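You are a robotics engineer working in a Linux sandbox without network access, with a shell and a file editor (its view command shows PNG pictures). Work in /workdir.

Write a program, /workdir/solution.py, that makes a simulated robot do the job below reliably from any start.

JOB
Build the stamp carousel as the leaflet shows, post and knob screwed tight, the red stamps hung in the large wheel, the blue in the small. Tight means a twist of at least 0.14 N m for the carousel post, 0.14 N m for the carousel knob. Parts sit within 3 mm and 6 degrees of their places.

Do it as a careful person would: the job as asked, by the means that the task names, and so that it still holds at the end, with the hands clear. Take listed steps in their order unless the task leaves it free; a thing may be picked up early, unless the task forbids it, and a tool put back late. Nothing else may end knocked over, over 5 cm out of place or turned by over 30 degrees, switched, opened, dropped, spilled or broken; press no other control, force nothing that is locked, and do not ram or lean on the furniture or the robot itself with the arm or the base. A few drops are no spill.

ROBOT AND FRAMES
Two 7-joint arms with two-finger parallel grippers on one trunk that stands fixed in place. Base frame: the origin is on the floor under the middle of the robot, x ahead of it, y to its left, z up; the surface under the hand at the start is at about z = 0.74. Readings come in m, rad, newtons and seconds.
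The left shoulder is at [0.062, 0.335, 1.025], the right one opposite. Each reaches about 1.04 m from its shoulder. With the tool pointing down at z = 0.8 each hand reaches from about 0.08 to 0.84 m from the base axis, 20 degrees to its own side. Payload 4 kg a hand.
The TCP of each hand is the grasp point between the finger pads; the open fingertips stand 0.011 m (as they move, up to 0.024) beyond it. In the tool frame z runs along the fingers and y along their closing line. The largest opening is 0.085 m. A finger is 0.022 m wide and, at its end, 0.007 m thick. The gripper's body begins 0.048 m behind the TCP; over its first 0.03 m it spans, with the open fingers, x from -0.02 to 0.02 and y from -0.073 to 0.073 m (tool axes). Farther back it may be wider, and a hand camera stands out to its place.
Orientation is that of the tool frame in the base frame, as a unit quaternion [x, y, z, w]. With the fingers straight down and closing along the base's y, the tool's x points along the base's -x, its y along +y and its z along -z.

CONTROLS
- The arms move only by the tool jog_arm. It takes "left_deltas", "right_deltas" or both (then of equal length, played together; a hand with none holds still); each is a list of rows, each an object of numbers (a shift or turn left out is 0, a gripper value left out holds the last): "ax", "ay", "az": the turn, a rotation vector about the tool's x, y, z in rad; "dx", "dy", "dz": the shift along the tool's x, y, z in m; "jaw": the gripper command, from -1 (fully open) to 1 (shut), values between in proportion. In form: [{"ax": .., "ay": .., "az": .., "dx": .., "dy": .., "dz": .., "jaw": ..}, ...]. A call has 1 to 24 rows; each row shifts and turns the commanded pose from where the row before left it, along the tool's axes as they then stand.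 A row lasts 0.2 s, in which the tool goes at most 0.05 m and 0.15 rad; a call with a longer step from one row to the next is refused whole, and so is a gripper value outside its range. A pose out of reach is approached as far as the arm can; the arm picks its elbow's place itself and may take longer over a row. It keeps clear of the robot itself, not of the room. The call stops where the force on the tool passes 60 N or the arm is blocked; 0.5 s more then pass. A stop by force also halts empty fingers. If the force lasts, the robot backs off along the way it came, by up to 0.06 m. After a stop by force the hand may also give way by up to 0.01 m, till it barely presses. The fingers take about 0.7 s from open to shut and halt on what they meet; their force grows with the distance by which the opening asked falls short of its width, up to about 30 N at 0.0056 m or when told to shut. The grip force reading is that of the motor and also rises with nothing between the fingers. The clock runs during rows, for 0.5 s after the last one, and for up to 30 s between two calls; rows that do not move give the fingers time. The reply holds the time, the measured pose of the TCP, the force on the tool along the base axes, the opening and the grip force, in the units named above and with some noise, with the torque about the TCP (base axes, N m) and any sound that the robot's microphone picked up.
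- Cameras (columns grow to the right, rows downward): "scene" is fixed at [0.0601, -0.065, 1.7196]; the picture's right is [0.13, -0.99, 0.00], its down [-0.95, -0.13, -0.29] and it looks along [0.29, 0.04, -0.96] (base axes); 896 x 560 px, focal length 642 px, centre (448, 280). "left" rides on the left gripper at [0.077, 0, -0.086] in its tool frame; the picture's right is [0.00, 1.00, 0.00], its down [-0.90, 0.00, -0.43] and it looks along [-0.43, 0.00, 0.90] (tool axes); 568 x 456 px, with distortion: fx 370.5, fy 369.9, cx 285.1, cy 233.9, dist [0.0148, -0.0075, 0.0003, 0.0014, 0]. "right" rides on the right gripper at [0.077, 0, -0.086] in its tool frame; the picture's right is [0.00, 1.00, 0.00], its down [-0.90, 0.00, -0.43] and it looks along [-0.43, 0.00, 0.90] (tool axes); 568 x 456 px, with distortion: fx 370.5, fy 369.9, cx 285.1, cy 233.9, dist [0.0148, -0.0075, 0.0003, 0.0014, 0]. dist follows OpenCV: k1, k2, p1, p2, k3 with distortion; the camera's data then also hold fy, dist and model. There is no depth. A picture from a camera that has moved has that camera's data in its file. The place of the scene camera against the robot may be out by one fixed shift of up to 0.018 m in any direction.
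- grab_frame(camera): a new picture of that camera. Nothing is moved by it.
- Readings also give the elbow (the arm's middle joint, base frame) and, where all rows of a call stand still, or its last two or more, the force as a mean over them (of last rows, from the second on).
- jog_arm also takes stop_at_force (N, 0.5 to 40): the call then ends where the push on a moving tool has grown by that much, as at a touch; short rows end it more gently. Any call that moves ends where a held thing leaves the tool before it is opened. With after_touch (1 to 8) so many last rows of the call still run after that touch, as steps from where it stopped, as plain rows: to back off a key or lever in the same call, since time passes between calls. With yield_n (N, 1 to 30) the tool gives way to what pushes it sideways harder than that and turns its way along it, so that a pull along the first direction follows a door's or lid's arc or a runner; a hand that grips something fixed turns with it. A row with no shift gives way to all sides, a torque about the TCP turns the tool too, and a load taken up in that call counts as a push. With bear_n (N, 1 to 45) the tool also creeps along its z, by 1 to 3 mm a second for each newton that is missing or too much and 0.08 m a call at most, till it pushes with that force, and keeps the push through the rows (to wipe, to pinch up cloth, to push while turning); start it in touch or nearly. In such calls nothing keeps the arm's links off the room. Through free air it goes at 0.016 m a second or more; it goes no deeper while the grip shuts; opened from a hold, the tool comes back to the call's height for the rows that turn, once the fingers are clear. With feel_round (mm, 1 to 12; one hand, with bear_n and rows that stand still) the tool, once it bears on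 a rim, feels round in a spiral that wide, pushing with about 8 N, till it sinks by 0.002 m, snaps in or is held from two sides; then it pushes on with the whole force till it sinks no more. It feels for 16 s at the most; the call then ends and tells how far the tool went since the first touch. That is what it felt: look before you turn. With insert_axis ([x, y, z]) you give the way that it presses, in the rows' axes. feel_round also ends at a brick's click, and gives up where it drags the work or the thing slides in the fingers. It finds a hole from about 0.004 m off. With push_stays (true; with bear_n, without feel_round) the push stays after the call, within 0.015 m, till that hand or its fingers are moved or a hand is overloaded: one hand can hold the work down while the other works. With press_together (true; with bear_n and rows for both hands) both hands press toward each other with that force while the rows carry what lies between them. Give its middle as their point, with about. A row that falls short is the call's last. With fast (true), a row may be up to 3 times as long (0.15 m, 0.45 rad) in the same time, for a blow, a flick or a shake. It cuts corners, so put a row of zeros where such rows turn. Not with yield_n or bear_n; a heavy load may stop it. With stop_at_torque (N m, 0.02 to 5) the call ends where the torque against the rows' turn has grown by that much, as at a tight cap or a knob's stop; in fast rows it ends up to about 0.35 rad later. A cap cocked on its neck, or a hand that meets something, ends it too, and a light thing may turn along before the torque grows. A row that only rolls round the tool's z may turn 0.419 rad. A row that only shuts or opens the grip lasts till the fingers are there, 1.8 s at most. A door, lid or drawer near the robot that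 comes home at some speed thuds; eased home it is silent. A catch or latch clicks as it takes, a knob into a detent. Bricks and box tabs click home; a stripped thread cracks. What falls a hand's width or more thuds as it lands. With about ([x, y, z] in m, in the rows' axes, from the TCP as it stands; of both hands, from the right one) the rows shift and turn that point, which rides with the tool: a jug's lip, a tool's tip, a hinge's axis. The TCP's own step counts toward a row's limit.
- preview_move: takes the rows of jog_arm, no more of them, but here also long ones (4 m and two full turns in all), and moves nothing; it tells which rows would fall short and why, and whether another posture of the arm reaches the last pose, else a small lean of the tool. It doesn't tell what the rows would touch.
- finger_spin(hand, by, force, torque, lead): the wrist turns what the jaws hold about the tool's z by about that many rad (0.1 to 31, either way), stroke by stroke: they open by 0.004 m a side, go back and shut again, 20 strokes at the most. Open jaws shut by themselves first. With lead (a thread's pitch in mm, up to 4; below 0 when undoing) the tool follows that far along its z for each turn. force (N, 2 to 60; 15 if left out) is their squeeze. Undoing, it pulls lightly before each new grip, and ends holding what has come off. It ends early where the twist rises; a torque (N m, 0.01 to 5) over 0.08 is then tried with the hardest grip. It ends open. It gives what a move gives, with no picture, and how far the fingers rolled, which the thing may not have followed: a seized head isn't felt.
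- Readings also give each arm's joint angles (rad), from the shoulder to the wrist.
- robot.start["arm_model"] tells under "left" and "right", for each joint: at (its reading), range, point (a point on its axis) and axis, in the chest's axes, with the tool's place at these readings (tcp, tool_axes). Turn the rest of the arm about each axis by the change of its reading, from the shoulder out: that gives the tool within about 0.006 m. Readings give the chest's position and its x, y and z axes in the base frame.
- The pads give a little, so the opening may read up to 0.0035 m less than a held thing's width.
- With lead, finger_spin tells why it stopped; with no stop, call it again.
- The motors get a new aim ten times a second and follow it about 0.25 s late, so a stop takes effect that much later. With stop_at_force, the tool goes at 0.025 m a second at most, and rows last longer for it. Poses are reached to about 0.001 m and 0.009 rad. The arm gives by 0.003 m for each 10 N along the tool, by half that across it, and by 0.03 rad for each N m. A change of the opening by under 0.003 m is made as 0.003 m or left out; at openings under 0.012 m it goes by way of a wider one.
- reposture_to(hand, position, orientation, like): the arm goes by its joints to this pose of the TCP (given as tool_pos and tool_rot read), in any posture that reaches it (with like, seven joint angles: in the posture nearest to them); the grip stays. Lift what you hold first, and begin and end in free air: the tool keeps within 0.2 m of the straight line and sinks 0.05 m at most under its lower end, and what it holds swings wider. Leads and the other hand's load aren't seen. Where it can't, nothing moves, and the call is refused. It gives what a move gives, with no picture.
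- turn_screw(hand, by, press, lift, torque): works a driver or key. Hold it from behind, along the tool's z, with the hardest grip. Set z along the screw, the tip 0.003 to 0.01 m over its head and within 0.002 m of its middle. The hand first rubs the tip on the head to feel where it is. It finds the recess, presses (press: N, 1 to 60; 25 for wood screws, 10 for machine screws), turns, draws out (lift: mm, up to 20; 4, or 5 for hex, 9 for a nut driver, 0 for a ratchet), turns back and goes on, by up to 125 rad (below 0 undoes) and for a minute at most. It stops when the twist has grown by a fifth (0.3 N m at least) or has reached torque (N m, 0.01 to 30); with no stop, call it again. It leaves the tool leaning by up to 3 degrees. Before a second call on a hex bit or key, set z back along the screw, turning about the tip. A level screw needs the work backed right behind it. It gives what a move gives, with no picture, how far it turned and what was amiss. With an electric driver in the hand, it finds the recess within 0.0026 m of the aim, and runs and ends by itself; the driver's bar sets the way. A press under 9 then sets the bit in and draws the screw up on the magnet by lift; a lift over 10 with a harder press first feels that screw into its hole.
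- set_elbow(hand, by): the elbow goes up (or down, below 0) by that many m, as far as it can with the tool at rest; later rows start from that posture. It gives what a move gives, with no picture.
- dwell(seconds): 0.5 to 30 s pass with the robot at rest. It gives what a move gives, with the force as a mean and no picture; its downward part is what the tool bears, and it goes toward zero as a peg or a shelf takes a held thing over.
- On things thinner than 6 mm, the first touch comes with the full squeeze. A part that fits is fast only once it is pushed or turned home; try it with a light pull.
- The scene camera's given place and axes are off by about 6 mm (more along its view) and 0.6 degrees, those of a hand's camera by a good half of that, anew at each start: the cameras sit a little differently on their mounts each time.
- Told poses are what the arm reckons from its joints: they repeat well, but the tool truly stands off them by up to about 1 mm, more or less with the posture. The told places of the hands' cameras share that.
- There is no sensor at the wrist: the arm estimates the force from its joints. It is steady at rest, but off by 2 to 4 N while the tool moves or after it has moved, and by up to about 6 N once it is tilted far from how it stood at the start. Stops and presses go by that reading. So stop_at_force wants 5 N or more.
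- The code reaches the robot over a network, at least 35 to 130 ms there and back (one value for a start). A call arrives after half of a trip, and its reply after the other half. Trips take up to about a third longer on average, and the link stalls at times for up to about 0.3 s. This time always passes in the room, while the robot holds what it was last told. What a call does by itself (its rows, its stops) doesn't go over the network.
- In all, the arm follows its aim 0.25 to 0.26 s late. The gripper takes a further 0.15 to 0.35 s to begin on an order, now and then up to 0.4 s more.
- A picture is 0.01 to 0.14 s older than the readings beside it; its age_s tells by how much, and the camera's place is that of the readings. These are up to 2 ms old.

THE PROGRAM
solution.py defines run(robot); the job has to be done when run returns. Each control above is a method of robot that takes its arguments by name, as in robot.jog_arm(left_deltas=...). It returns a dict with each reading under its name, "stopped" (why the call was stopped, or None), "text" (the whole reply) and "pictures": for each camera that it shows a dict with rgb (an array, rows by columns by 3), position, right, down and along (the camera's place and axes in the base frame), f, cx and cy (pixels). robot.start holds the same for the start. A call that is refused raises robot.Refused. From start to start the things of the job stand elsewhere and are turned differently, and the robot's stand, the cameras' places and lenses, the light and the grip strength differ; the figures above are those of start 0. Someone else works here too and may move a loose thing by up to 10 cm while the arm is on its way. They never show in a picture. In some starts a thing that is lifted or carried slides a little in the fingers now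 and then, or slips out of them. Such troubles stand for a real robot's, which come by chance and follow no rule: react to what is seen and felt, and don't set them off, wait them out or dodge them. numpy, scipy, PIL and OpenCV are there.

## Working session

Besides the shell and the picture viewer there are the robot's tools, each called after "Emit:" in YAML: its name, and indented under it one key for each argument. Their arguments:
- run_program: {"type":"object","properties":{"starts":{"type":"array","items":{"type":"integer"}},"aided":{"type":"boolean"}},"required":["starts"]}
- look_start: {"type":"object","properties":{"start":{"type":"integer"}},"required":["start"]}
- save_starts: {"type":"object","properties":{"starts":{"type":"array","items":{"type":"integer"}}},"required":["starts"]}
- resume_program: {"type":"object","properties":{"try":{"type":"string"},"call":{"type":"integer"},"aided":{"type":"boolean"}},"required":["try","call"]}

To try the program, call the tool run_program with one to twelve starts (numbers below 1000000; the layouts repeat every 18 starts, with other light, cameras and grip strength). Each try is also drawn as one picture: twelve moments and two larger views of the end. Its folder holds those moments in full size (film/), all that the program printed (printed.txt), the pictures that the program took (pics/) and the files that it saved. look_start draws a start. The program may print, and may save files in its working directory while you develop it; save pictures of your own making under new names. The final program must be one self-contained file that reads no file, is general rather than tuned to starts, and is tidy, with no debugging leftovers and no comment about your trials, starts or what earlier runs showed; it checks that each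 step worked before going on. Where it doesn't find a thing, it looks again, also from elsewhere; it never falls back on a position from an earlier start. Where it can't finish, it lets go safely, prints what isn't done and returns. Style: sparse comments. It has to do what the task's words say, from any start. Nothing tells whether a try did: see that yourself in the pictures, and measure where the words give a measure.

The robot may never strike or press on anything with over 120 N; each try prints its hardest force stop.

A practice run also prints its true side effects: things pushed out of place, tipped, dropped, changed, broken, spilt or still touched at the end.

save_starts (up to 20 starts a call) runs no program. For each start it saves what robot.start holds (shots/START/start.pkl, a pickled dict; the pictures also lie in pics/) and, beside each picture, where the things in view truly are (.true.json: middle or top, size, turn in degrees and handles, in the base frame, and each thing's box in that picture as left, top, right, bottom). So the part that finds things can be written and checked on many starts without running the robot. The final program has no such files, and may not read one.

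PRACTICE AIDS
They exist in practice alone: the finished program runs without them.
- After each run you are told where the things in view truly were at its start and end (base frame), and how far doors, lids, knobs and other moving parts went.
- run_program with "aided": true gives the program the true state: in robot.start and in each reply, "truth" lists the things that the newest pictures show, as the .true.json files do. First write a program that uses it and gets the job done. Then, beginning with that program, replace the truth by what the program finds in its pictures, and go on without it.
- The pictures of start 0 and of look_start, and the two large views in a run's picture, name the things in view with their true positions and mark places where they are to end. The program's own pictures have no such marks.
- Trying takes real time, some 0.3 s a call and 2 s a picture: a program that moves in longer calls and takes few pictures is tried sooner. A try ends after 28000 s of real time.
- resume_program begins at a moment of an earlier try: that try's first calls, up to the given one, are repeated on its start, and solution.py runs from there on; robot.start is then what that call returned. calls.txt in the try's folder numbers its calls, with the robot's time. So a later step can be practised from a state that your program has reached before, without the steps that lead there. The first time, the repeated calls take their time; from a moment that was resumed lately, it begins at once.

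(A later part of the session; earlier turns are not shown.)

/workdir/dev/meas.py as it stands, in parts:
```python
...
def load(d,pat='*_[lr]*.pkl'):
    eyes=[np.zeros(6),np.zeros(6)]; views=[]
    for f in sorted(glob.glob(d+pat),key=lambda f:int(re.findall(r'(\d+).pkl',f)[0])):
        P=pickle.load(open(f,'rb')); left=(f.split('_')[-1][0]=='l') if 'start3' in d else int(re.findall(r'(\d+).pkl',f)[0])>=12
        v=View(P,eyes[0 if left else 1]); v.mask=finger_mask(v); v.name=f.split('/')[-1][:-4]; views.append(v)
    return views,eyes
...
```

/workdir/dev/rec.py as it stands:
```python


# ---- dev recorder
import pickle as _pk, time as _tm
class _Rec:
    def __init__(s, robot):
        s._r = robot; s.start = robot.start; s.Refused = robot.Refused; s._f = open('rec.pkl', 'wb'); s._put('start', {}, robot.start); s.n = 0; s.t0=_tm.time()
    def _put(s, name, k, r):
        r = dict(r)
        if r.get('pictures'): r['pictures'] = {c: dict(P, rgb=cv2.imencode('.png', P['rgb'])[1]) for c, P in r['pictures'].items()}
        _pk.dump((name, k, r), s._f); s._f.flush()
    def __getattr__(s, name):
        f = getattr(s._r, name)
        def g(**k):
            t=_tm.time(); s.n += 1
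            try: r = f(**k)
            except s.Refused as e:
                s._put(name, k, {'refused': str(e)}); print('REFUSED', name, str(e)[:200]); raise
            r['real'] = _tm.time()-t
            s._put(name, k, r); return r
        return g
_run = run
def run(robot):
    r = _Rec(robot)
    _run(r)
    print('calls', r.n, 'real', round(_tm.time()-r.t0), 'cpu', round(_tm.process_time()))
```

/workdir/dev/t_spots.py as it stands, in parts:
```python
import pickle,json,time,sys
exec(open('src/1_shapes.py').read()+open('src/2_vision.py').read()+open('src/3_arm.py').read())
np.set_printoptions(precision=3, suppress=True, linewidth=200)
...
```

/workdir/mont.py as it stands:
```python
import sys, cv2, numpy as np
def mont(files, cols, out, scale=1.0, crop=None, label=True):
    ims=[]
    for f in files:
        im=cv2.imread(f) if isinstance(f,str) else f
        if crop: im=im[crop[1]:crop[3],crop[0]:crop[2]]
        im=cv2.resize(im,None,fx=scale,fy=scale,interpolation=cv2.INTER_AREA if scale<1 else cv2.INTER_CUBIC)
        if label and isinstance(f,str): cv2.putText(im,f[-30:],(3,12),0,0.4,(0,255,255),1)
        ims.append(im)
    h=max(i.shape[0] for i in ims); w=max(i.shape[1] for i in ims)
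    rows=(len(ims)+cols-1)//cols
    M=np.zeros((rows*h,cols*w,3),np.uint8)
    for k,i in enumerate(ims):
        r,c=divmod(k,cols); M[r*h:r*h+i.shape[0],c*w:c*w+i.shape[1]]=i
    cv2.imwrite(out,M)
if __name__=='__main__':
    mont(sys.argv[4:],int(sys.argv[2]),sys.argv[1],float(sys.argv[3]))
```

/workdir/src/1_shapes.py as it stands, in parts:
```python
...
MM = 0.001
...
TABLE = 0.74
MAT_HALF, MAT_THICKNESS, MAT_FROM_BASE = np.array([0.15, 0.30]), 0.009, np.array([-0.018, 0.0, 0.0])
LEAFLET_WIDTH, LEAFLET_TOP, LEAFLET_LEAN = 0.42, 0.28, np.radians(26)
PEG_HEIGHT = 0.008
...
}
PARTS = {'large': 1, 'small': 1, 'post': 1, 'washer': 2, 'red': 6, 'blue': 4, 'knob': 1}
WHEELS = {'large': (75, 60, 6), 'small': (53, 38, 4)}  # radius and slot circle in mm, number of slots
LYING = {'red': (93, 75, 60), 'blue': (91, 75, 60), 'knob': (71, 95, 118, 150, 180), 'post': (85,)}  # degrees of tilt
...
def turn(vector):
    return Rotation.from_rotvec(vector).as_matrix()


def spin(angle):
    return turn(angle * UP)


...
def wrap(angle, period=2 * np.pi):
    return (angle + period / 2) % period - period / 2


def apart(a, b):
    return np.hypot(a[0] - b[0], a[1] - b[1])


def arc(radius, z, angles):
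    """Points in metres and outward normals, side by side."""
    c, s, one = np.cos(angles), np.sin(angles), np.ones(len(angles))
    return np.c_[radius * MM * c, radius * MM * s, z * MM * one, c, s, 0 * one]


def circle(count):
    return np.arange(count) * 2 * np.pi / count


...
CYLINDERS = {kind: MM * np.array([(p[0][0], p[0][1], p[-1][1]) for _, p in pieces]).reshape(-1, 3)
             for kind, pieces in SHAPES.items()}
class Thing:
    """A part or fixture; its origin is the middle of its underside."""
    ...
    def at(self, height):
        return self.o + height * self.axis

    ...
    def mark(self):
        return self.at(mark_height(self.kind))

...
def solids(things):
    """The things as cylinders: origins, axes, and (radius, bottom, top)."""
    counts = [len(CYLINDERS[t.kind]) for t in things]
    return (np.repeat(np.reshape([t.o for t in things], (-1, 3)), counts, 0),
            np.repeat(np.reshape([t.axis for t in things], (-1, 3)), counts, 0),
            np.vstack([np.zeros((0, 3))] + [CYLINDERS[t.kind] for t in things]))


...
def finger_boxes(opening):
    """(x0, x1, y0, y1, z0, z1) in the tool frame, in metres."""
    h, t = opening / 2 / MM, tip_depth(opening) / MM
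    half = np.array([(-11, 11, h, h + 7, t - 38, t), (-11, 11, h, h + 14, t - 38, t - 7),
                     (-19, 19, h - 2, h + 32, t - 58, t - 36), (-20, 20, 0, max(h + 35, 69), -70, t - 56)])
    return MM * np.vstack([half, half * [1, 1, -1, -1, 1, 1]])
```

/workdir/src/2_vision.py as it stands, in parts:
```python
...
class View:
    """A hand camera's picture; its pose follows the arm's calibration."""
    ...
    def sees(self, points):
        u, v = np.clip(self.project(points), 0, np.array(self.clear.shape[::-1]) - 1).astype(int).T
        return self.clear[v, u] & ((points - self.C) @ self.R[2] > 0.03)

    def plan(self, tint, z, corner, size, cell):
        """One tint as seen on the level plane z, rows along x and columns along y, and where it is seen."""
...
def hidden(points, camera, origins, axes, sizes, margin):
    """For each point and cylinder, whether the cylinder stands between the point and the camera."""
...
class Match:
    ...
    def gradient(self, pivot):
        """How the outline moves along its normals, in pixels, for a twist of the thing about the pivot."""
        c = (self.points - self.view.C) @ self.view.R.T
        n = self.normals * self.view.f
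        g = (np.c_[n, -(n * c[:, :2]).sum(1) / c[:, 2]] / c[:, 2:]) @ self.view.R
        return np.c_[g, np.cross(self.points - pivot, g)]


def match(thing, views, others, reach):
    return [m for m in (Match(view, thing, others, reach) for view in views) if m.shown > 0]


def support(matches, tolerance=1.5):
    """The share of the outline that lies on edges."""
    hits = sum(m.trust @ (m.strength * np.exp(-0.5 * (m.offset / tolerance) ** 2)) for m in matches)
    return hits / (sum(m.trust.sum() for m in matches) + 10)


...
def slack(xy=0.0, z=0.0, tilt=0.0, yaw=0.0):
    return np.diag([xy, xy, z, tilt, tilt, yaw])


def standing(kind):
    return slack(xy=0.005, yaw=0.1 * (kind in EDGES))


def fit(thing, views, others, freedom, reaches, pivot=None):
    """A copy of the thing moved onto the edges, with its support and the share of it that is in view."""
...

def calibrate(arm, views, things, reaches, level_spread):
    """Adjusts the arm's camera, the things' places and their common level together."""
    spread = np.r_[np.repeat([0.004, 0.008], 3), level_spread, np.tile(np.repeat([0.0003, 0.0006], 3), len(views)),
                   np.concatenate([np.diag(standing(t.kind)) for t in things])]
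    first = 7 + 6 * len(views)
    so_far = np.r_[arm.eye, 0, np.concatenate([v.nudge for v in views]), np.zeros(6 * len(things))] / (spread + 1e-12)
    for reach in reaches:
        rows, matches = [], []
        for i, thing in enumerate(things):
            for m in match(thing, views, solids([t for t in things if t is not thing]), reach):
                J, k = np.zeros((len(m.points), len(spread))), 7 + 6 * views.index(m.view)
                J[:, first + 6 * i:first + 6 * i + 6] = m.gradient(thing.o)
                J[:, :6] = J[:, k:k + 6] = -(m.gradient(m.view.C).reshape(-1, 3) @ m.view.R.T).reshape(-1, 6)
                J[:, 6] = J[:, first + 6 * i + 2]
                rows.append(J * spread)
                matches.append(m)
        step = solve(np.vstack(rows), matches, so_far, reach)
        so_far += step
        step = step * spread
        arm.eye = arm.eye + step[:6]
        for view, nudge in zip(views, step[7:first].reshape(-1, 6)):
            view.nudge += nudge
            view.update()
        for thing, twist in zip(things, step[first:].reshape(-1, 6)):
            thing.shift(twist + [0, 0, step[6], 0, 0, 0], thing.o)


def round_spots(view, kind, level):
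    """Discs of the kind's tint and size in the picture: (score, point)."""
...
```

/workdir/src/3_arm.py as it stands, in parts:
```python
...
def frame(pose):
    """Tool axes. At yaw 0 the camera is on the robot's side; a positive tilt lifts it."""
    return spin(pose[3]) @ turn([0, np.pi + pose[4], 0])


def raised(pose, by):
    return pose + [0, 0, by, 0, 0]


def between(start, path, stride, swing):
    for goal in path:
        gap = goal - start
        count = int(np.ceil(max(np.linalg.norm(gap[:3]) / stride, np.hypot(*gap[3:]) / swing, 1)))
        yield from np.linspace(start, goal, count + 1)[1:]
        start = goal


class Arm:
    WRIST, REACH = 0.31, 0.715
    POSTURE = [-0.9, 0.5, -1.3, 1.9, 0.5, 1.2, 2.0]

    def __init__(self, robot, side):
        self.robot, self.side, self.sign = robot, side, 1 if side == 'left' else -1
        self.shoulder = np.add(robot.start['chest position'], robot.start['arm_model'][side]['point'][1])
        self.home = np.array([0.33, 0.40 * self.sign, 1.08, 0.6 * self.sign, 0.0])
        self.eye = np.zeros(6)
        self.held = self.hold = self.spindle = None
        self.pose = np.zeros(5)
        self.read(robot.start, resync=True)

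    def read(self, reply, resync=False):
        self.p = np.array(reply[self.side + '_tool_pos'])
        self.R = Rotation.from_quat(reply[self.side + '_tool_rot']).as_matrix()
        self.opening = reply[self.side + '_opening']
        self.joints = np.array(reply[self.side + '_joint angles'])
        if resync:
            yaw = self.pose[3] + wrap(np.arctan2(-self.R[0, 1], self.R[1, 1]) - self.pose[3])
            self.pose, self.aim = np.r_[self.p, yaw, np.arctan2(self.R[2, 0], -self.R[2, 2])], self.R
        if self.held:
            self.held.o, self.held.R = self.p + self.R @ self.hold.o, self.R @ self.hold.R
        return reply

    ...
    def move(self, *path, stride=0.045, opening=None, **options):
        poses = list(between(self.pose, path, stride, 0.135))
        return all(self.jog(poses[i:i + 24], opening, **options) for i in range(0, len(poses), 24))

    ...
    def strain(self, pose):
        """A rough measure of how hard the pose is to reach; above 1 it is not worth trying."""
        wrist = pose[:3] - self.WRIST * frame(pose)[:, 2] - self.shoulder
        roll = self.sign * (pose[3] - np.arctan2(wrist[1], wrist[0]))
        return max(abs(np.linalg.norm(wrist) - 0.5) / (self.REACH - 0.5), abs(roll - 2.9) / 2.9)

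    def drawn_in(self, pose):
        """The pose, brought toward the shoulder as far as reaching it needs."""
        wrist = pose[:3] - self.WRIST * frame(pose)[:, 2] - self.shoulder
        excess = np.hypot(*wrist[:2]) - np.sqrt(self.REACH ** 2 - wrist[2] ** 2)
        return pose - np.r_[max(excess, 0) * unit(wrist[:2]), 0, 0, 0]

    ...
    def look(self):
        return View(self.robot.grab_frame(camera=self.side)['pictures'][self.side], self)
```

View /workdir/runs/008_start17/film.png

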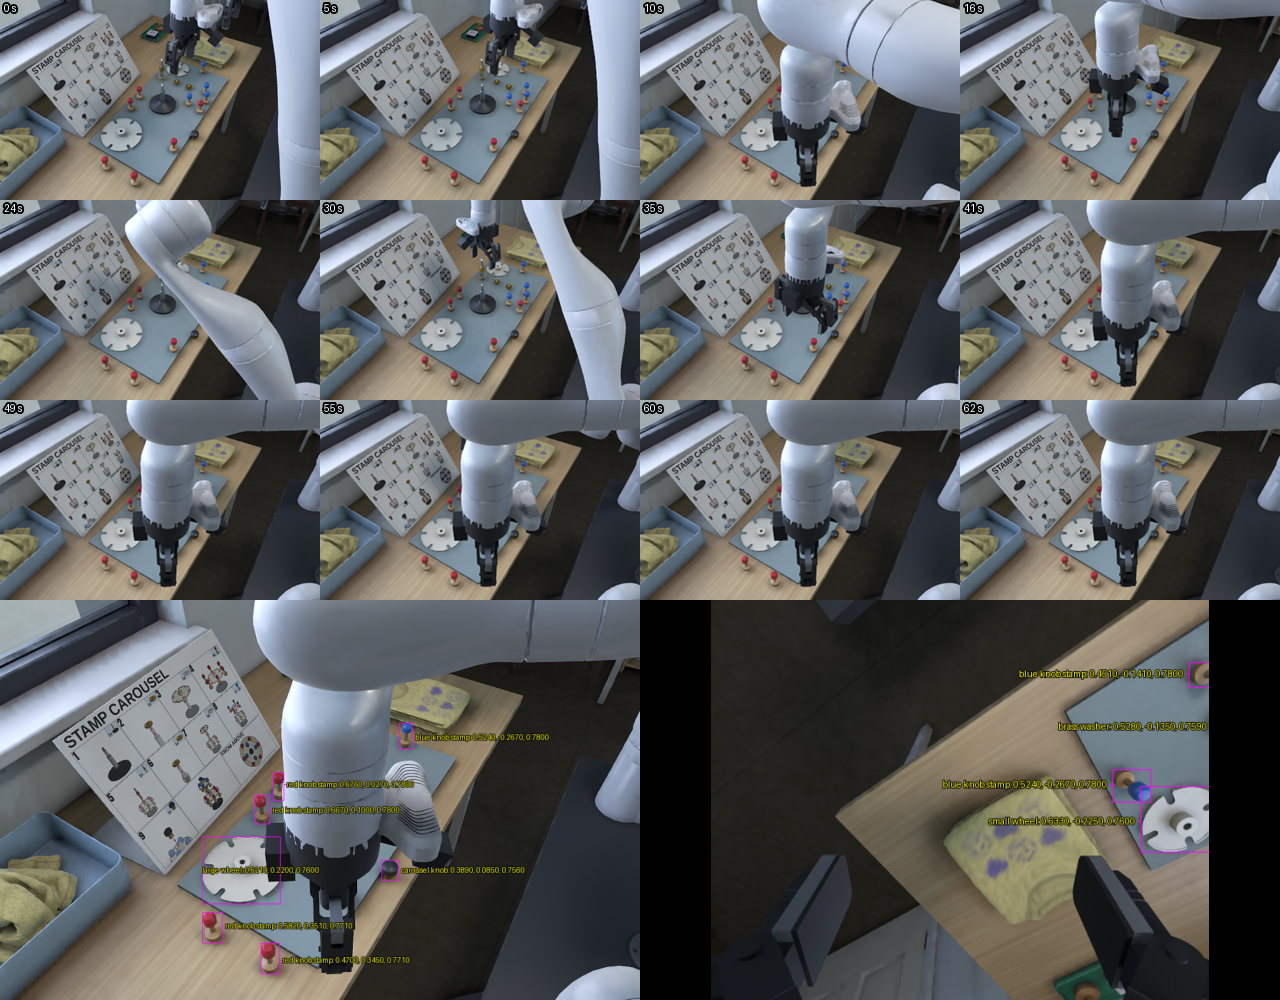

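```bash
cd /workdir; cat > dev/lib.py <<'E'
import pickle,json,time,sys,glob,re
import numpy as np, cv2
sys.path.insert(0,'/workdir')
from mont import mont
np.set_printoptions(precision=3, suppress=True, linewidth=220)
def records(d):
    out=[]
    with open(d+'/rec.pkl','rb') as f:
        while True:
            try: n,k,r=pickle.load(f)
            except Exception: break
            if r.get('pictures'): r['pictures']={c:dict(P,rgb=cv2.imdecode(P['rgb'],1)) for c,P in r['pictures'].items()}
            out.append((n,k,r))
    return out
def kind_of(t): return [x for x in('red','blue','washer','large','small','post','knob') if x in t['name']][0]
def truth0(n):
    T={}
    for c in('scene','left','right'):
        for t in json.load(open(f'/workdir/shots/{n%18}/pics/000_{c}.true.json'))['things']: T[tuple(t['centre'])]=t
    return list(T.values())
E
python - <<'E'
exec(open('dev/lib.py').read())
R=records('runs/008_start5')
print([(n,round(r['real'],2)) for n,k,r in R[8:16]])
print([r['text'] for n,k,r in R if n=='preview_move'][0])
mont([r['pictures'][k['camera']]['rgb'][...,::-1].copy() for n,k,r in R if n=='grab_frame'],5,'view/a.png',0.62)
E
```

```text
[('preview_move', 0.28), ('jog_arm', 2.13), ('grab_frame', 1.47), ('preview_move', 0.19), ('jog_arm', 1.29), ('grab_frame', 0.97), ('preview_move', 0.18), ('jog_arm', 1.35)]
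every row is in reach
```

View /workdir/view/a.png

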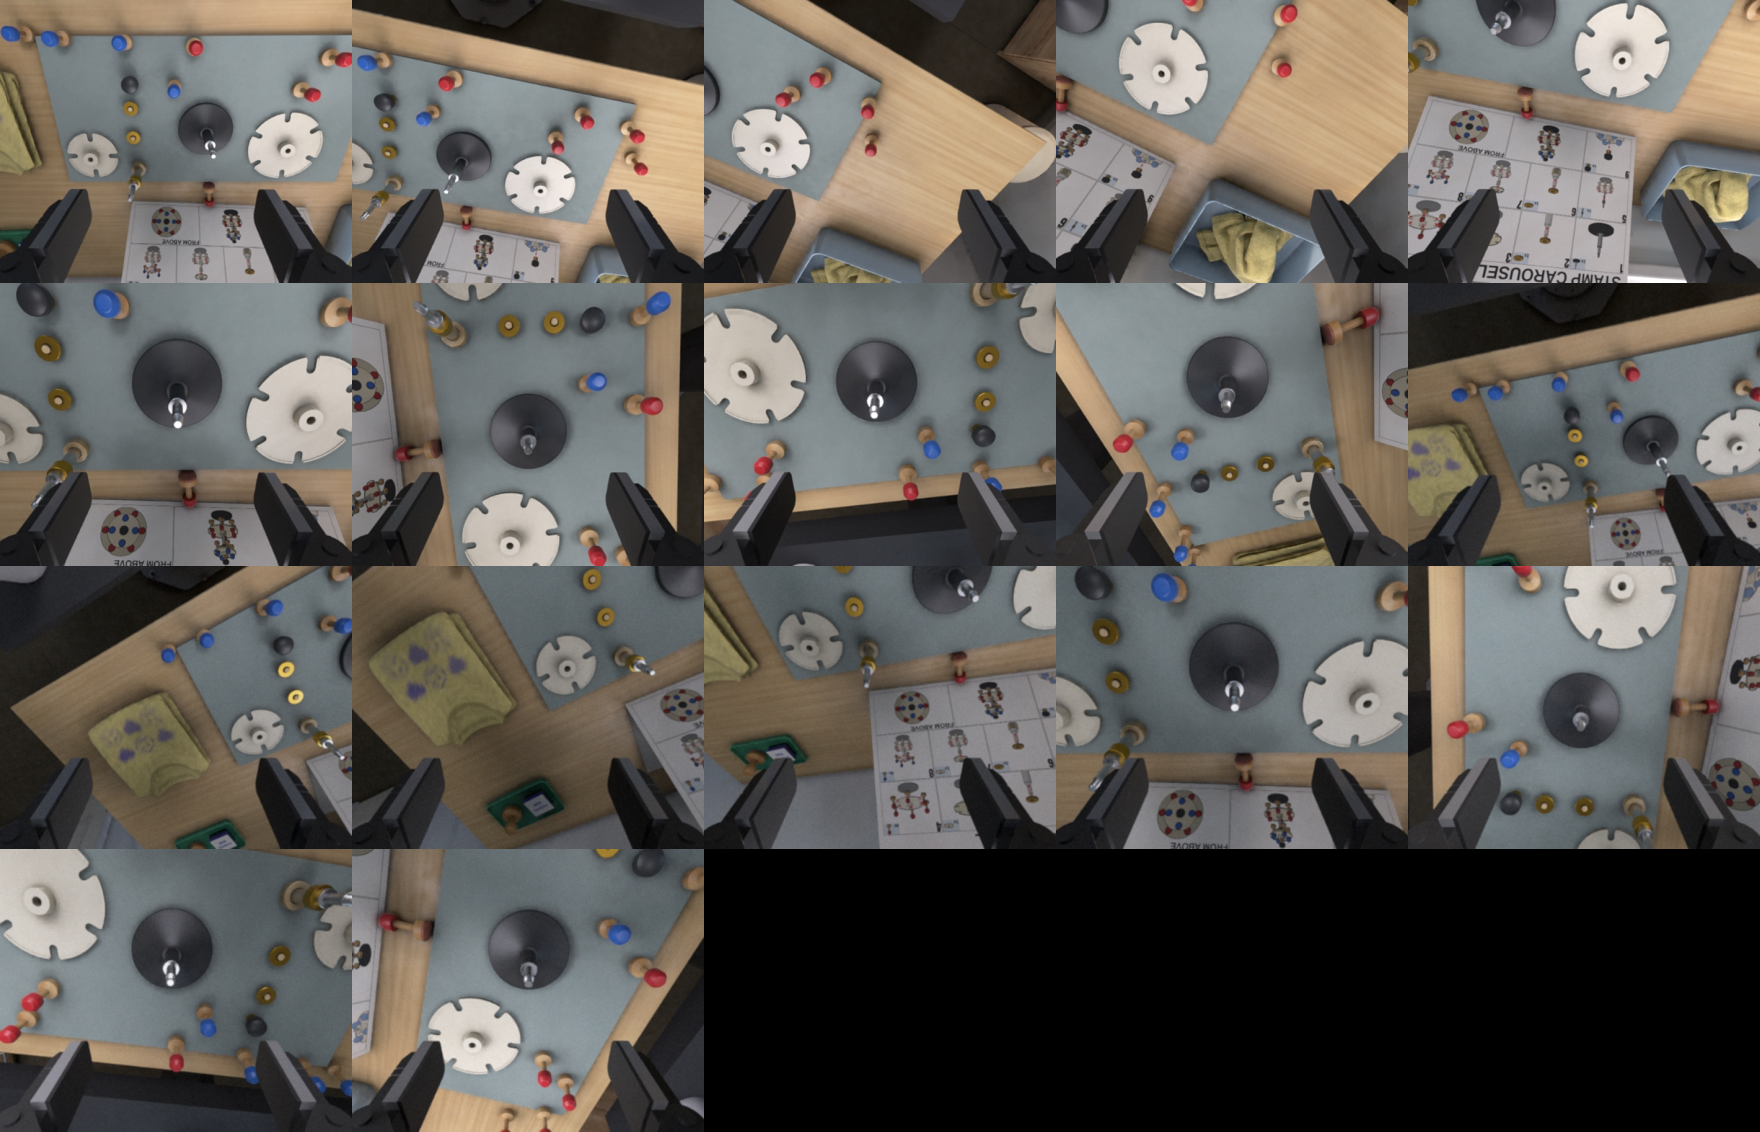

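```bash
cd /workdir; cat > src/4_scene.py <<'E'


# ---------------------------------------------------------------- the scene

def hand_points(opening):
    """The gripper, camera and wrist as points in the tool frame."""
    body = MM * np.array([(-28, 28, -70, 70, -100, -70), (-60, -30, -22, 22, -122, -76), (58, 102, -19, 19, -118, -76),
                          (30, 80, -50, 50, -166, -136)])
    grids = [itertools.product(*(np.linspace(a, b, int((b - a) / step) + 2) for a, b in box.reshape(3, 2)))
             for boxes, step in ((finger_boxes(opening), 0.007), (body, 0.012)) for box in boxes]
    wrist = [arc(42 if z > -240 else 58, z, circle(24))[:, :3] for z in range(-370, -90, 12)]
    return np.vstack([list(itertools.chain(*grids))] + wrist)


class Scene:
    def __init__(self, base):
        self.base, self.mat = base, Thing('mat', base.o + MAT_FROM_BASE)
        self.things, self.leaflet = [base], None

    def loose(self, *kinds):
        return [t for t in self.things if t.loose and t.kind in (kinds or PARTS)]

    def missing(self, kind):
        return PARTS[kind] - sum(t.kind == kind for t in self.things)

    def without(self, *things):
        return solids([t for t in self.things if t not in things])

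    def inset(self, points):
        """How far inside the mat's edge the points are."""
        return (MAT_HALF - abs((points - self.mat.o) @ self.mat.R)[..., :2]).min(-1)

    def floor(self, points):
        return self.mat.o[2] - MAT_THICKNESS * (self.inset(points) < 0)

    def leaflet_gap(self, points):
        if self.leaflet is None:
            return np.ones(np.shape(points)[:-1])
        local = (points - self.leaflet[0]) @ self.leaflet[1]
        return np.max([local[..., 2] * np.sin(LEAFLET_LEAN) - local[..., 0] * np.cos(LEAFLET_LEAN),
                       abs(local[..., 1]) - LEAFLET_WIDTH / 2 - 0.03, local[..., 2] - LEAFLET_TOP], 0)

    def gap(self, points, cylinders):
        """The least distance from the points to anything; the floor may be touched."""
        origins, axes, sizes = cylinders
        middle, reach = origins + axes * sizes[:, 1:].mean(1, keepdims=True), np.hypot(sizes[:, 0], sizes[:, 2] - sizes[:, 1])
        near = (np.maximum(points.min(0) - middle, middle - points.max(0)).max(1) < reach + 0.03)
        offset = points[:, None] - origins[near]
        height, (radius, bottom, top) = (offset * axes[near]).sum(2), sizes[near].T
        radial = np.sqrt(np.maximum((offset * offset).sum(2) - height ** 2, 0)) - radius
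        distance = np.hypot(np.maximum(radial, 0), np.maximum(np.maximum(bottom - height, height - top), 0))
        sunk = (points[:, 2] - self.floor(points)).min() < -0.002
        return 0.0 if sunk else min(distance.min(initial=0.03), self.leaflet_gap(points).min())

    def clearance(self, poses, points, ignore=()):
        cylinders = self.without(*ignore)
        return min(self.gap(points @ frame(pose).T + pose[:3], cylinders) for pose in poses)

    def find_leaflet(self, views):
        """Its lower edge is the straight line behind the mat where the wood ends."""
        cell, table = 0.002, self.mat.o[2] - MAT_THICKNESS
        corner = self.mat.o[:2] + [MAT_HALF[0] + 0.008, -0.45]
        plans = [view.plan('mat', table, corner, (0.16, 0.9), cell) for view in views]
        edge = sum(seen * np.tanh(np.gradient(cv2.GaussianBlur(flat, None, 1), axis=0) / 0.05) for flat, seen in plans)
        edge = (edge / (sum(seen for _, seen in plans) + 0.5)).astype(np.float32)
        lines = []
        for slope in np.arange(-0.3, 0.3, 0.005):
            shear = np.array([[1, 0, 0], [slope, 1, -slope * edge.shape[1] / 2]])
            line = cv2.warpAffine(edge, shear, edge.shape[::-1], flags=cv2.INTER_LINEAR | cv2.WARP_INVERSE_MAP)
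            line = cv2.blur(line, (int(LEAFLET_WIDTH / cell), 1), borderType=cv2.BORDER_CONSTANT)
            i, j = np.unravel_index(line.argmax(), line.shape)
            lines.append((line[i, j], i + slope * (j - edge.shape[1] / 2), j, slope))
        score, i, j, slope = max(lines)
        if score > 0.2:
            self.leaflet = np.r_[corner + cell * np.array([i, j]), table], spin(-np.arctan(slope))
        return score

    def guesses(self, kind, view, spot, tilts):
        """The resting poses that would show the part at this spot of the view."""
        for tilt, level in itertools.product(tilts, self.mat.o[2] - np.array([0, MAT_THICKNESS])):
            yaws = circle(8) / WHEELS[kind][2] if kind in WHEELS else circle(16 if 0 < tilt < 180 else 1)
            for yaw, rest in itertools.product(yaws, (0, PEG_HEIGHT) if kind == 'washer' else (0,)):
                thing = Thing(kind, np.zeros(3), spin(yaw) @ turn([0, np.radians(tilt), 0]))
                z = level + rest - thing.bottom + thing.mark[2]
                thing.o = view.C + (spot - view.C) * (z - view.C[2]) / (spot[2] - view.C[2]) - thing.mark
                if abs(self.floor(thing.o) - level) < MM or abs(self.inset(thing.o)) < 0.006:
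                    yield thing

    def identify(self, kind, view, spot, views, reach=5):
        """The best pose for a part seen at this spot, upright or else tipped."""
        others = self.without()
        views = sorted((v for v in views if v.sees(spot[None])[0] or v is view), key=lambda v: np.linalg.norm(v.C - spot))[:5]

        def best(guesses, count, freedom):
            ranked = sorted(guesses, key=lambda t: -support(match(t, views[:3], others, reach), reach / 2))
            return [fit(t, views, others, freedom, (reach, 3, 2)) for t in ranked[:count]]
        fits = best(self.guesses(kind, view, spot, [0]), 2, standing(kind))
        if max((t.support for t in fits), default=0) < 0.7:
            free = slack(xy=0.005, z=0.003, tilt=0.15, yaw=0.15)
            tipped = best(self.guesses(kind, view, spot, LYING.get(kind, [0] * (kind in WHEELS))), 4, free)
            fits += [t for t in tipped if t.tilt > 0.04 and -0.004 < t.bottom - self.floor(t.o) < 0.011]
        return max(fits, key=lambda t: t.support - 0.08 * (t.tilt > 0.01), default=None)

    def overlaps(self, thing, others):
        size = CYLINDERS[thing.kind][0, 0]
        return any(np.linalg.norm(t.mark - thing.mark) < 0.7 * (size + CYLINDERS[t.kind][0, 0]) for t in others if t.kind != 'peg')

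    def detect(self, views, kinds=PARTS, reach=5):
        """Looks for the parts that are not accounted for."""
        for kind in filter(self.missing, kinds):
            spots = sorted(((*spot, view) for view in views for spot in round_spots(view, kind, self.mat.o[2])), key=lambda s: -s[0])
            found, tried = [], []
            for _, spot, view in spots:
                known = solids([t for t in self.things + found if t.kind != 'peg'])
                if (self.inset(spot) < -0.25 or self.leaflet_gap(spot) < 0 or any(apart(spot, s) < 0.004 for s in tried)
                        or hidden(spot[None], view.C, *known, MM).any()):
                    continue
                tried.append(spot)
                thing = self.identify(kind, view, spot, views, reach)
                print(kind, round(_, 2), spot, thing and (thing.o, round(np.degrees(thing.tilt)), round(thing.support, 2), round(thing.shown, 1))) #DEV
                if thing and thing.support > 0.45 and self.leaflet_gap(thing.mark) > 0.004 and not self.overlaps(thing, self.things):
                    rivals = [t for t in found if self.overlaps(thing, [t])]
                    found = [t for t in found if t not in rivals] + [max(rivals + [thing], key=lambda t: t.support)]
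                if len(tried) - len(found) > 6 or sum(t.support > 0.7 for t in found) >= self.missing(kind):
                    break
            self.things += sorted(found, key=lambda t: -t.support)[:self.missing(kind)]

    def refresh(self, view):
        """Follows the loose parts in a new picture, and forgets those that are gone from their places."""
        gone = []
        for thing in self.loose():
            seen = fit(thing, [view], self.without(thing), slack(xy=0.003, yaw=0.05), (5, 2))
            if seen.shown > 0.5 and seen.support > 0.4:
                thing.o, thing.R = seen.o, seen.R
            elif seen.shown > 0.7 and seen.support < 0.25:
                gone.append(thing)
        self.things = [t for t in self.things if t not in gone]
        return gone
E
cat > dev/t_det.py <<'E'
exec(open('dev/lib.py').read())
exec(''.join(open(f).read() for f in sorted(glob.glob('src/[1-4]*.py'))))
VERB='-v' in sys.argv
_p=print
if not VERB: print=lambda *a,**k:None
for d in [a for a in sys.argv[1:] if a!='-v']:
    R=records(d); n=int(d.split('start')[1])
    class rb: start=R[0][2]
    arms={s:Arm(rb,s) for s in('left','right')}; views=[]
    for nm,k,r in R[1:]:
        if nm=='grab_frame': views.append(View(r['pictures'][k['camera']],arms[k['camera']]))
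        elif 'left_tool_pos' in r:
            for a in arms.values(): a.read(r)
    views=views[:17]
    t0=time.time()
    s,p=max(round_spots(views[0],'base',.749),key=lambda s:s[0])
    S=Scene(Thing('base',np.r_[p[:2],.749]))
    own={a:[v for v in views if v.arm is a] for a in arms.values()}
    for a in own: calibrate(a,own[a],[S.base,S.mat],(14,10,6,3),0.001); print(a.eye*1000,S.base.o,S.mat.o)
    sc=S.find_leaflet(views)
    S.detect(views); t1=time.time()
    for lv in(.003,0):
      for a in own: calibrate(a,own[a],[S.mat]+[t for t in S.things],(3,2),lv); print(a.eye*1000,S.base.o*1000,(S.mat.o-S.base.o)*1000,S.mat.yaw)
    T=truth0(n); errs=[]; bad=[]; sup={}
    for t in S.loose():
        c=t.at(CYLINDERS[t.kind][:,2].max()/2); tr=min([x for x in T if kind_of(x)==t.kind],key=lambda x:np.linalg.norm(c-x['centre']))
        e=(c-tr['centre'])*1000; errs.append(e); sup.setdefault(t.kind,[]).append(t.support)
        if np.linalg.norm(e)>2 or tr['tilt'] or t.tilt>.01: bad.append((t.kind,e.round(1),round(np.degrees(t.tilt)),tr['tilt'],round(t.support,2)))
    _p(d,'t',round(t1-t0,1),round(time.time()-t1,1),'missing',[k for k in PARTS if S.missing(k)],'lvl',round(S.mat.o[2]*1000,1),'leaf',round(sc,2),S.leaflet[0]-S.base.o,round(np.degrees(np.arctan2(S.leaflet[1][1,0],S.leaflet[1][0,0]))),'rms',np.std(errs,0).round(1),' '.join(f'{k}{min(v):.2f}' for k,v in sup.items()),*bad)
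E
python dev/t_det.py runs/008_start5 -v; python dev/t_det.py runs/008_start8 runs/008_start17
```

```text
[ 1.764 -1.948  1.749  1.211  2.139 -2.1  ] [0.473 0.108 0.749] [0.453 0.108 0.749]
[ 1.142 -2.666  1.048  0.649  3.008 -0.963] [0.475 0.109 0.748] [0.455 0.109 0.748]
large 0.72 [0.519 0.276 0.751] (array([0.515, 0.276, 0.748]), 0, np.float64(0.82), np.float64(3.1))
small 0.72 [ 0.538 -0.13   0.751] (array([ 0.535, -0.127,  0.748]), 0, np.float64(0.9), np.float64(4.8))
post 0.96 [ 0.476 -0.028  0.805] (array([ 0.547, -0.036,  0.757]), 85, np.float64(0.41), np.float64(3.9))
post 0.96 [ 0.48  -0.047  0.805] (array([ 0.468, -0.09 ,  0.753]), 83, np.float64(0.48), np.float64(4.0))
post 0.96 [ 0.468 -0.028  0.805] (array([ 0.468, -0.09 ,  0.752]), 83, np.float64(0.48), np.float64(4.0))
post 0.96 [ 0.415 -0.028  0.805] (array([ 0.408, -0.09 ,  0.754]), 84, np.float64(0.49), np.float64(4.1))
post 0.96 [ 0.407 -0.028  0.805] (array([ 0.405, -0.089,  0.758]), 88, np.float64(0.48), np.float64(4.0))
post 0.96 [ 0.406 -0.012  0.805] (array([ 0.408, -0.09 ,  0.752]), 83, np.float64(0.5), np.float64(3.4))
post 0.96 [ 0.46  -0.028  0.805] (array([ 0.547, -0.036,  0.757]), 86, np.float64(0.41), np.float64(3.9))
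post 0.96 [ 0.408 -0.048  0.805] (array([ 0.405, -0.089,  0.758]), 88, np.float64(0.48), np.float64(4.0))
post 0.95 [ 0.446 -0.018  0.805] (array([ 0.408, -0.09 ,  0.754]), 84, np.float64(0.48), np.float64(4.0))
washer 0.97 [ 0.486 -0.042  0.75 ] (array([ 0.489, -0.038,  0.756]), 0, np.float64(0.76), np.float64(5.0))
washer 0.88 [0.321 0.083 0.75 ] (array([0.322, 0.081, 0.756]), 0, np.float64(0.56), np.float64(5.0))
washer 0.83 [0.384 0.046 0.75 ] (array([0.387, 0.044, 0.756]), 0, np.float64(0.27), np.float64(5.0))
washer 0.81 [0.389 0.051 0.75 ] (array([0.386, 0.044, 0.756]), 0, np.float64(0.27), np.float64(5.0))
washer 0.79 [ 0.582 -0.063  0.75 ] (array([ 0.583, -0.054,  0.756]), 0, np.float64(0.12), np.float64(4.4))
washer 0.79 [ 0.61  -0.063  0.75 ] (array([ 0.62 , -0.068,  0.739]), 0, np.float64(0.15), np.float64(4.0))
washer 0.77 [0.389 0.044 0.75 ] (array([0.385, 0.045, 0.756]), 0, np.float64(0.27), np.float64(5.0))
washer 0.77 [ 0.61  -0.013  0.75 ] (array([ 0.618, -0.012,  0.747]), 0, np.float64(0.17), np.float64(4.2))
washer 0.75 [0.392 0.282 0.75 ] (array([0.395, 0.277, 0.756]), 0, np.float64(0.54), np.float64(4.6))
washer 0.74 [0.337 0.319 0.75 ] (array([0.339, 0.314, 0.756]), 0, np.float64(0.52), np.float64(5.0))
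washer 0.74 [0.333 0.065 0.75 ] (array([0.328, 0.07 , 0.756]), 0, np.float64(0.07), np.float64(5.0))
red 0.97 [0.319 0.081 0.798] (array([0.319, 0.08 , 0.748]), 0, np.float64(0.71), np.float64(5.0))
red 0.96 [0.34  0.314 0.798] (array([0.339, 0.315, 0.748]), 0, np.float64(0.78), np.float64(4.4))
red 0.95 [0.41  0.444 0.798] (array([0.411, 0.445, 0.739]), 0, np.float64(0.77), np.float64(3.0))
red 0.95 [0.348 0.406 0.798] (array([0.346, 0.406, 0.748]), 0, np.float64(0.78), np.float64(3.0))
red 0.95 [0.394 0.277 0.798] (array([0.393, 0.279, 0.748]), 0, np.float64(0.73), np.float64(4.4))
red 0.85 [0.638 0.136 0.798] (array([0.608, 0.123, 0.755]), 94, np.float64(0.77), np.float64(4.4))
blue 0.97 [ 0.301 -0.204  0.798] (array([ 0.301, -0.205,  0.739]), 0, np.float64(0.66), np.float64(2.8))
blue 0.97 [ 0.307 -0.143  0.798] (array([ 0.307, -0.141,  0.748]), 0, np.float64(0.67), np.float64(3.7))
blue 0.97 [ 0.313 -0.037  0.798] (array([ 0.313, -0.037,  0.748]), 0, np.float64(0.7), np.float64(5.0))
blue 0.96 [0.387 0.046 0.798] (array([0.386, 0.046, 0.748]), 0, np.float64(0.65), np.float64(5.0))
blue 0.82 [ 0.435 -0.281  0.798] (array([ 0.451, -0.333,  0.75 ]), 62, np.float64(0.37), np.float64(3.0))
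blue 0.82 [ 0.427 -0.282  0.798] (array([ 0.456, -0.251,  0.745]), 54, np.float64(0.37), np.float64(3.0))
blue 0.81 [ 0.429 -0.37   0.798] (array([ 0.434, -0.376,  0.739]), 0, np.float64(0.28), np.float64(2.0))
blue 0.81 [ 0.427 -0.273  0.798] (array([ 0.452, -0.331,  0.747]), 58, np.float64(0.36), np.float64(3.0))
blue 0.81 [ 0.438 -0.369  0.798] (array([ 0.459, -0.428,  0.758]), 70, np.float64(0.36), np.float64(2.0))
blue 0.8 [ 0.382 -0.325  0.798] (array([ 0.394, -0.385,  0.748]), 62, np.float64(0.4), np.float64(2.8))
blue 0.79 [ 0.392 -0.324  0.798] (array([ 0.406, -0.377,  0.745]), 55, np.float64(0.41), np.float64(2.9))
knob 0.86 [ 0.426 -0.028  0.771] (array([ 0.423, -0.025,  0.778]), 151, np.float64(0.42), np.float64(1.5))
knob 0.86 [ 0.49  -0.029  0.771] (array([ 0.489, -0.03 ,  0.748]), 0, np.float64(0.29), np.float64(5.0))
knob 0.84 [ 0.432 -0.029  0.771] (array([ 0.432, -0.027,  0.778]), 158, np.float64(0.48), np.float64(1.8))
knob 0.83 [ 0.38  -0.032  0.771] (array([ 0.381, -0.032,  0.748]), 0, np.float64(0.7), np.float64(4.1))
knob 0.82 [ 0.484 -0.03   0.771] (array([ 0.483, -0.031,  0.748]), 0, np.float64(0.26), np.float64(5.0))
knob 0.8 [ 0.493 -0.032  0.771] (array([ 0.471, -0.028,  0.754]), 73, np.float64(0.39), np.float64(3.6))
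knob 0.77 [0.594 0.127 0.771] (array([0.633, 0.122, 0.763]), 117, np.float64(0.42), np.float64(1.5))
knob 0.76 [0.596 0.122 0.771] (array([0.633, 0.126, 0.764]), 119, np.float64(0.44), np.float64(1.2))
[ 2.024 -2.088  2.021  1.412  1.555 -2.313] [473.426 108.253 748.949] [-20.043   0.126   0.   ] 0.0010520518098392103
[ 0.851 -3.173  2.252  1.111  3.807 -1.192] [474.752 109.406 746.23 ] [-19.94   -0.603   0.   ] 0.0005990039269222979
[ 2.035 -3.107  4.458  1.625  1.332 -2.047] [473.532 108.138 746.23 ] [-20.034   0.163   0.   ] 0.0006842932192879479
[ 0.852 -3.172  2.251  1.102  3.796 -1.197] [474.756 109.399 746.23 ] [-19.943  -0.601   0.   ] 0.0005825772718202406
runs/008_start5 t 23.2 2.8 missing [] lvl 746.2 leaf 0.82 [ 0.202  0.045 -0.008] -3 rms [40.4 28.4 10.9] large0.82 small0.90 post0.50 washer0.56 red0.71 blue0.65 knob0.70 ('large', array([ 1.7,  0. , -2.8]), 0, 0, np.float64(0.82)) ('small', array([ 2.5, -1.6, -2.8]), 0, 0, np.float64(0.9)) ('post', array([-133.7,   -6.4,  -47.6]), 83, 0, np.float64(0.5)) ('washer', array([ 1.8, -1.2, -2.3]), 0, 0, np.float64(0.76)) ('washer', array([-106.5,  115.9,   -2.3]), 0, 0, np.float64(0.56)) ('red', array([ 1. ,  0.3, -2.8]), 0, 0, np.float64(0.78)) ('red', array([-0. , -0.8, -2.8]), 0, 0, np.float64(0.78)) ('red', array([ 1.1, -1.4, -0.5]), 94, 94, np.float64(0.77)) ('red', array([ 0.8, -0.9, -2.8]), 0, 0, np.float64(0.77)) ('red', array([ 1.1,  0.2, -2.8]), 0, 0, np.float64(0.73)) ('red', array([ 0.6, -0.7, -2.8]), 0, 0, np.float64(0.71)) ('blue', array([ 1.3, -1.3, -2.8]), 0, 0, np.float64(0.7)) ('blue', array([ 1.2, -1.4, -2.8]), 0, 0, np.float64(0.67)) ('blue', array([ 1.4, -1.7, -2.8]), 0, 0, np.float64(0.66)) ('blue', array([ 1.4, -0.8, -2.8]), 0, 0, np.float64(0.65)) ('knob', array([ 1.4, -1.1, -2.3]), 0, 0, np.float64(0.7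))
runs/008_start8 t 31.0 2.8 missing [] lvl 746.8 leaf 0.82 [ 0.218 -0.066 -0.008] 10 rms [36.6 54.5 11. ] large0.81 small0.94 post0.47 washer0.58 red0.67 blue0.68 knob0.69 ('large', array([ 1.4,  2.2, -2.2]), 0, 0, np.float64(0.81)) ('small', array([ 1.5,  0.4, -2.2]), 0, 0, np.float64(0.94)) ('post', array([-134. ,   -4.3,  -47.6]), 85, 0, np.float64(0.47)) ('washer', array([ 1.1,  0.7, -1.7]), 0, 0, np.float64(0.71)) ('washer', array([-77.2, 225.7,  -1.7]), 0, 0, np.float64(0.58)) ('red', array([ 0.7,  3.3, -2.2]), 0, 0, np.float64(0.82)) ('red', array([ 0.7, -0.1, -2.2]), 0, 0, np.float64(0.79)) ('red', array([ 1.8,  1.7, -2.2]), 0, 0, np.float64(0.71)) ('red', array([ 0.5,  2.2, -2.2]), 0, 0, np.float64(0.71)) ('red', array([ 0.5,  1.1, -2.2]), 0, 0, np.float64(0.69)) ('red', array([ 0.7,  1.5, -2.2]), 0, 0, np.float64(0.67)) ('blue', array([ 1.2,  0.2, -2.2]), 0, 0, np.float64(0.79)) ('blue', array([ 0.5,  0.7, -2.2]), 0, 0, np.float64(0.69)) ('blue', array([ 0.4,  0.8, -2.2]), 0, 0, np.float64(0.68)) ('blue', array([ 1.3,  0.8, -2.2]), 0, 0, np.float64(0.68)) ('knob', array([ 1.5,  1.2, -1.7]), 0, 0, np.float64(0.69))
runs/008_start17 t 32.8 3.3 missing [] lvl 745.9 leaf 0.73 [ 0.186  0.088 -0.007] 5 rms [39.3 24.8 11.2] large0.67 small0.89 post0.50 washer0.56 red0.55 blue0.62 knob0.59 ('large', array([-1.8, -0.5, -3.1]), 0, 0, np.float64(0.67)) ('small', array([-2.6, -1.8, -3.1]), 0, 0, np.float64(0.89)) ('post', array([-137.1,   -5.9,  -49.1]), 84, 0, np.float64(0.5)) ('washer', array([-2.6, -1.7, -2.6]), 0, 0, np.float64(0.71)) ('washer', array([-102.2,  101.1,   -2.6]), 0, 0, np.float64(0.56)) ('red', array([-0.8,  2. , -3.1]), 0, 0, np.float64(0.82)) ('red', array([-1.9,  1.7, -3.1]), 0, 0, np.float64(0.79)) ('red', array([-2.9, -1. , -3.1]), 0, 0, np.float64(0.72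)) ('red', array([-2.8,  0.1, -3.1]), 0, 0, np.float64(0.66)) ('red', array([-1.6, -1. , -3.1]), 0, 0, np.float64(0.57)) ('red', array([-1.6, -1.3, -3.1]), 0, 0, np.float64(0.55)) ('blue', array([-2.8, -1.5, -3.1]), 0, 0, np.float64(0.84)) ('blue', array([-2.6, -1.9, -3.1]), 0, 0, np.float64(0.81)) ('blue', array([-3. , -1.2, -3.1]), 0, 0, np.float64(0.77)) ('blue', array([-2.7, -1.2, -3.1]), 0, 0, np.float64(0.62)) ('knob', array([-2.5, -0.6, -2.6]), 0, 0, np.float64(0.59))
```

```bash
cd /workdir; python - <<'E'
import re
s=open('src/3_arm.py').read()
s=s.replace("""    POSTURE = [-0.9, 0.5, -1.3, 1.9, 0.5, 1.2, 2.0]
""","")
s=s.replace("np.array([0.33, 0.40 * self.sign, 1.08, 0.6 * self.sign, 0.0])","np.array([0.38, 0.50 * self.sign, 1.08, 1.9 * self.sign, 0.0])")
s=s.replace("""        self.pose = np.zeros(5)
""","")
s=s.replace("""        self.joints = np.array(reply[self.side + '_joint angles'])
        if resync:
            yaw = self.pose[3] + wrap(np.arctan2(-self.R[0, 1], self.R[1, 1]) - self.pose[3])
""","""        self.joints = np.array(reply[self.side + '_joint angles']) #DEV
        if resync:
            # The last joint tells which full turn the yaw is on.
            wrist = self.p - self.WRIST * self.R[:, 2] - self.shoulder
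            yaw = np.arctan2(wrist[1], wrist[0]) + self.sign * (np.pi - reply[self.side + '_joint angles'][6])
            yaw += wrap(np.arctan2(-self.R[0, 1], self.R[1, 1]) - yaw)
""")
s=s.replace("""        poses = list(between(self.pose, path, stride, 0.135))
""","""        legs = zip((self.pose, *path), path)
        poses = [pose for a, b in legs for pose in (*between(a, [b], stride, 0.135), b)]
""")
s=s.replace("abs(np.linalg.norm(wrist) - 0.5) / (self.REACH - 0.5)","abs(np.linalg.norm(wrist) - 0.485) / (self.REACH - 0.485)")
open('src/3_arm.py','w').write(s)
s=open('src/2_vision.py').read()
s=s.replace('''def calibrate(arm, views, things, reaches, level_spread):
    """Adjusts the arm's camera, the things' places and their common level together."""
    spread = np.r_[np.repeat([0.004, 0.008], 3), level_spread, np.tile''','''def calibrate(arm, views, things, reaches):
    """Adjusts the arm's camera and the things' places together."""
    spread = np.r_[np.repeat([0.004, 0.008], 3), np.tile''')
s=s.replace("first = 7 + 6","first = 6 + 6").replace("np.r_[arm.eye, 0, np","np.r_[arm.eye, np").replace("7 + 6 * views.index","6 + 6 * views.index")
s=s.replace("                J[:, 6] = J[:, first + 6 * i + 2]\n","").replace("step[7:first]","step[6:first]").replace("twist + [0, 0, step[6], 0, 0, 0]","twist")
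open('src/2_vision.py','w').write(s)
s=open('src/1_shapes.py').read()
s=s.replace("[-0.018, 0.0, 0.0]","[-0.02, 0.0, 0.0]").replace("PARTS = {'large': 1, 'small': 1, 'post': 1, 'washer': 2, 'red': 6, 'blue': 4, 'knob': 1}","PARTS = {'large': 1, 'small': 1, 'red': 6, 'blue': 4, 'washer': 2, 'post': 1, 'knob': 1}")
open('src/1_shapes.py','w').write(s)
s=open('dev/t_det.py').read()
s=s.replace("(14,10,6,3),0.001)","(14,10,6,3))").replace("for lv in(.003,0):","for lv in(0,):").replace("(3,2),lv)","(3,2))")
open('dev/t_det.py','w').write(s)
E
cat > dev/s1.py <<'E'

np.set_printoptions(precision=3, suppress=True, linewidth=200)
def run(robot):
    L, R = Arm(robot, 'left'), Arm(robot, 'right')
    R.move(R.home)
    L.move(np.array([0.38, 0.05, 1.10, 0.2, 0])); v = L.look()
    s, p = max(round_spots(v, 'base', 0.749), key=lambda s: s[0])
    B = np.r_[p[:2], 0, 0, 0]
    for a in (L, R):
        m = np.array([1, a.sign, 1, a.sign, 1])
        for q in [(-0.05, 0.25, 1.06, 1.4, 0), (-0.17, 0.14, 1.06, 0.6, 0), (0.02, 0.08, 1.06, 0.4, 0),
                  (0, 0, 0.95, 0.4, 0), (0, 0, 0.99, 2.4, 0), (0, 0, 0.97, 4.4, 0)]:
            g = a.drawn_in(B + m * q)
            if not a.move(g): print('short', a.side, q, a.joints)
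            a.look()
        a.move(a.drawn_in(raised(a.pose, 0.05)), a.home); print('home', a.joints)
E
cat src/1_shapes.py src/2_vision.py src/3_arm.py dev/s1.py dev/rec.py > solution.py
```

```text
(no output)
```

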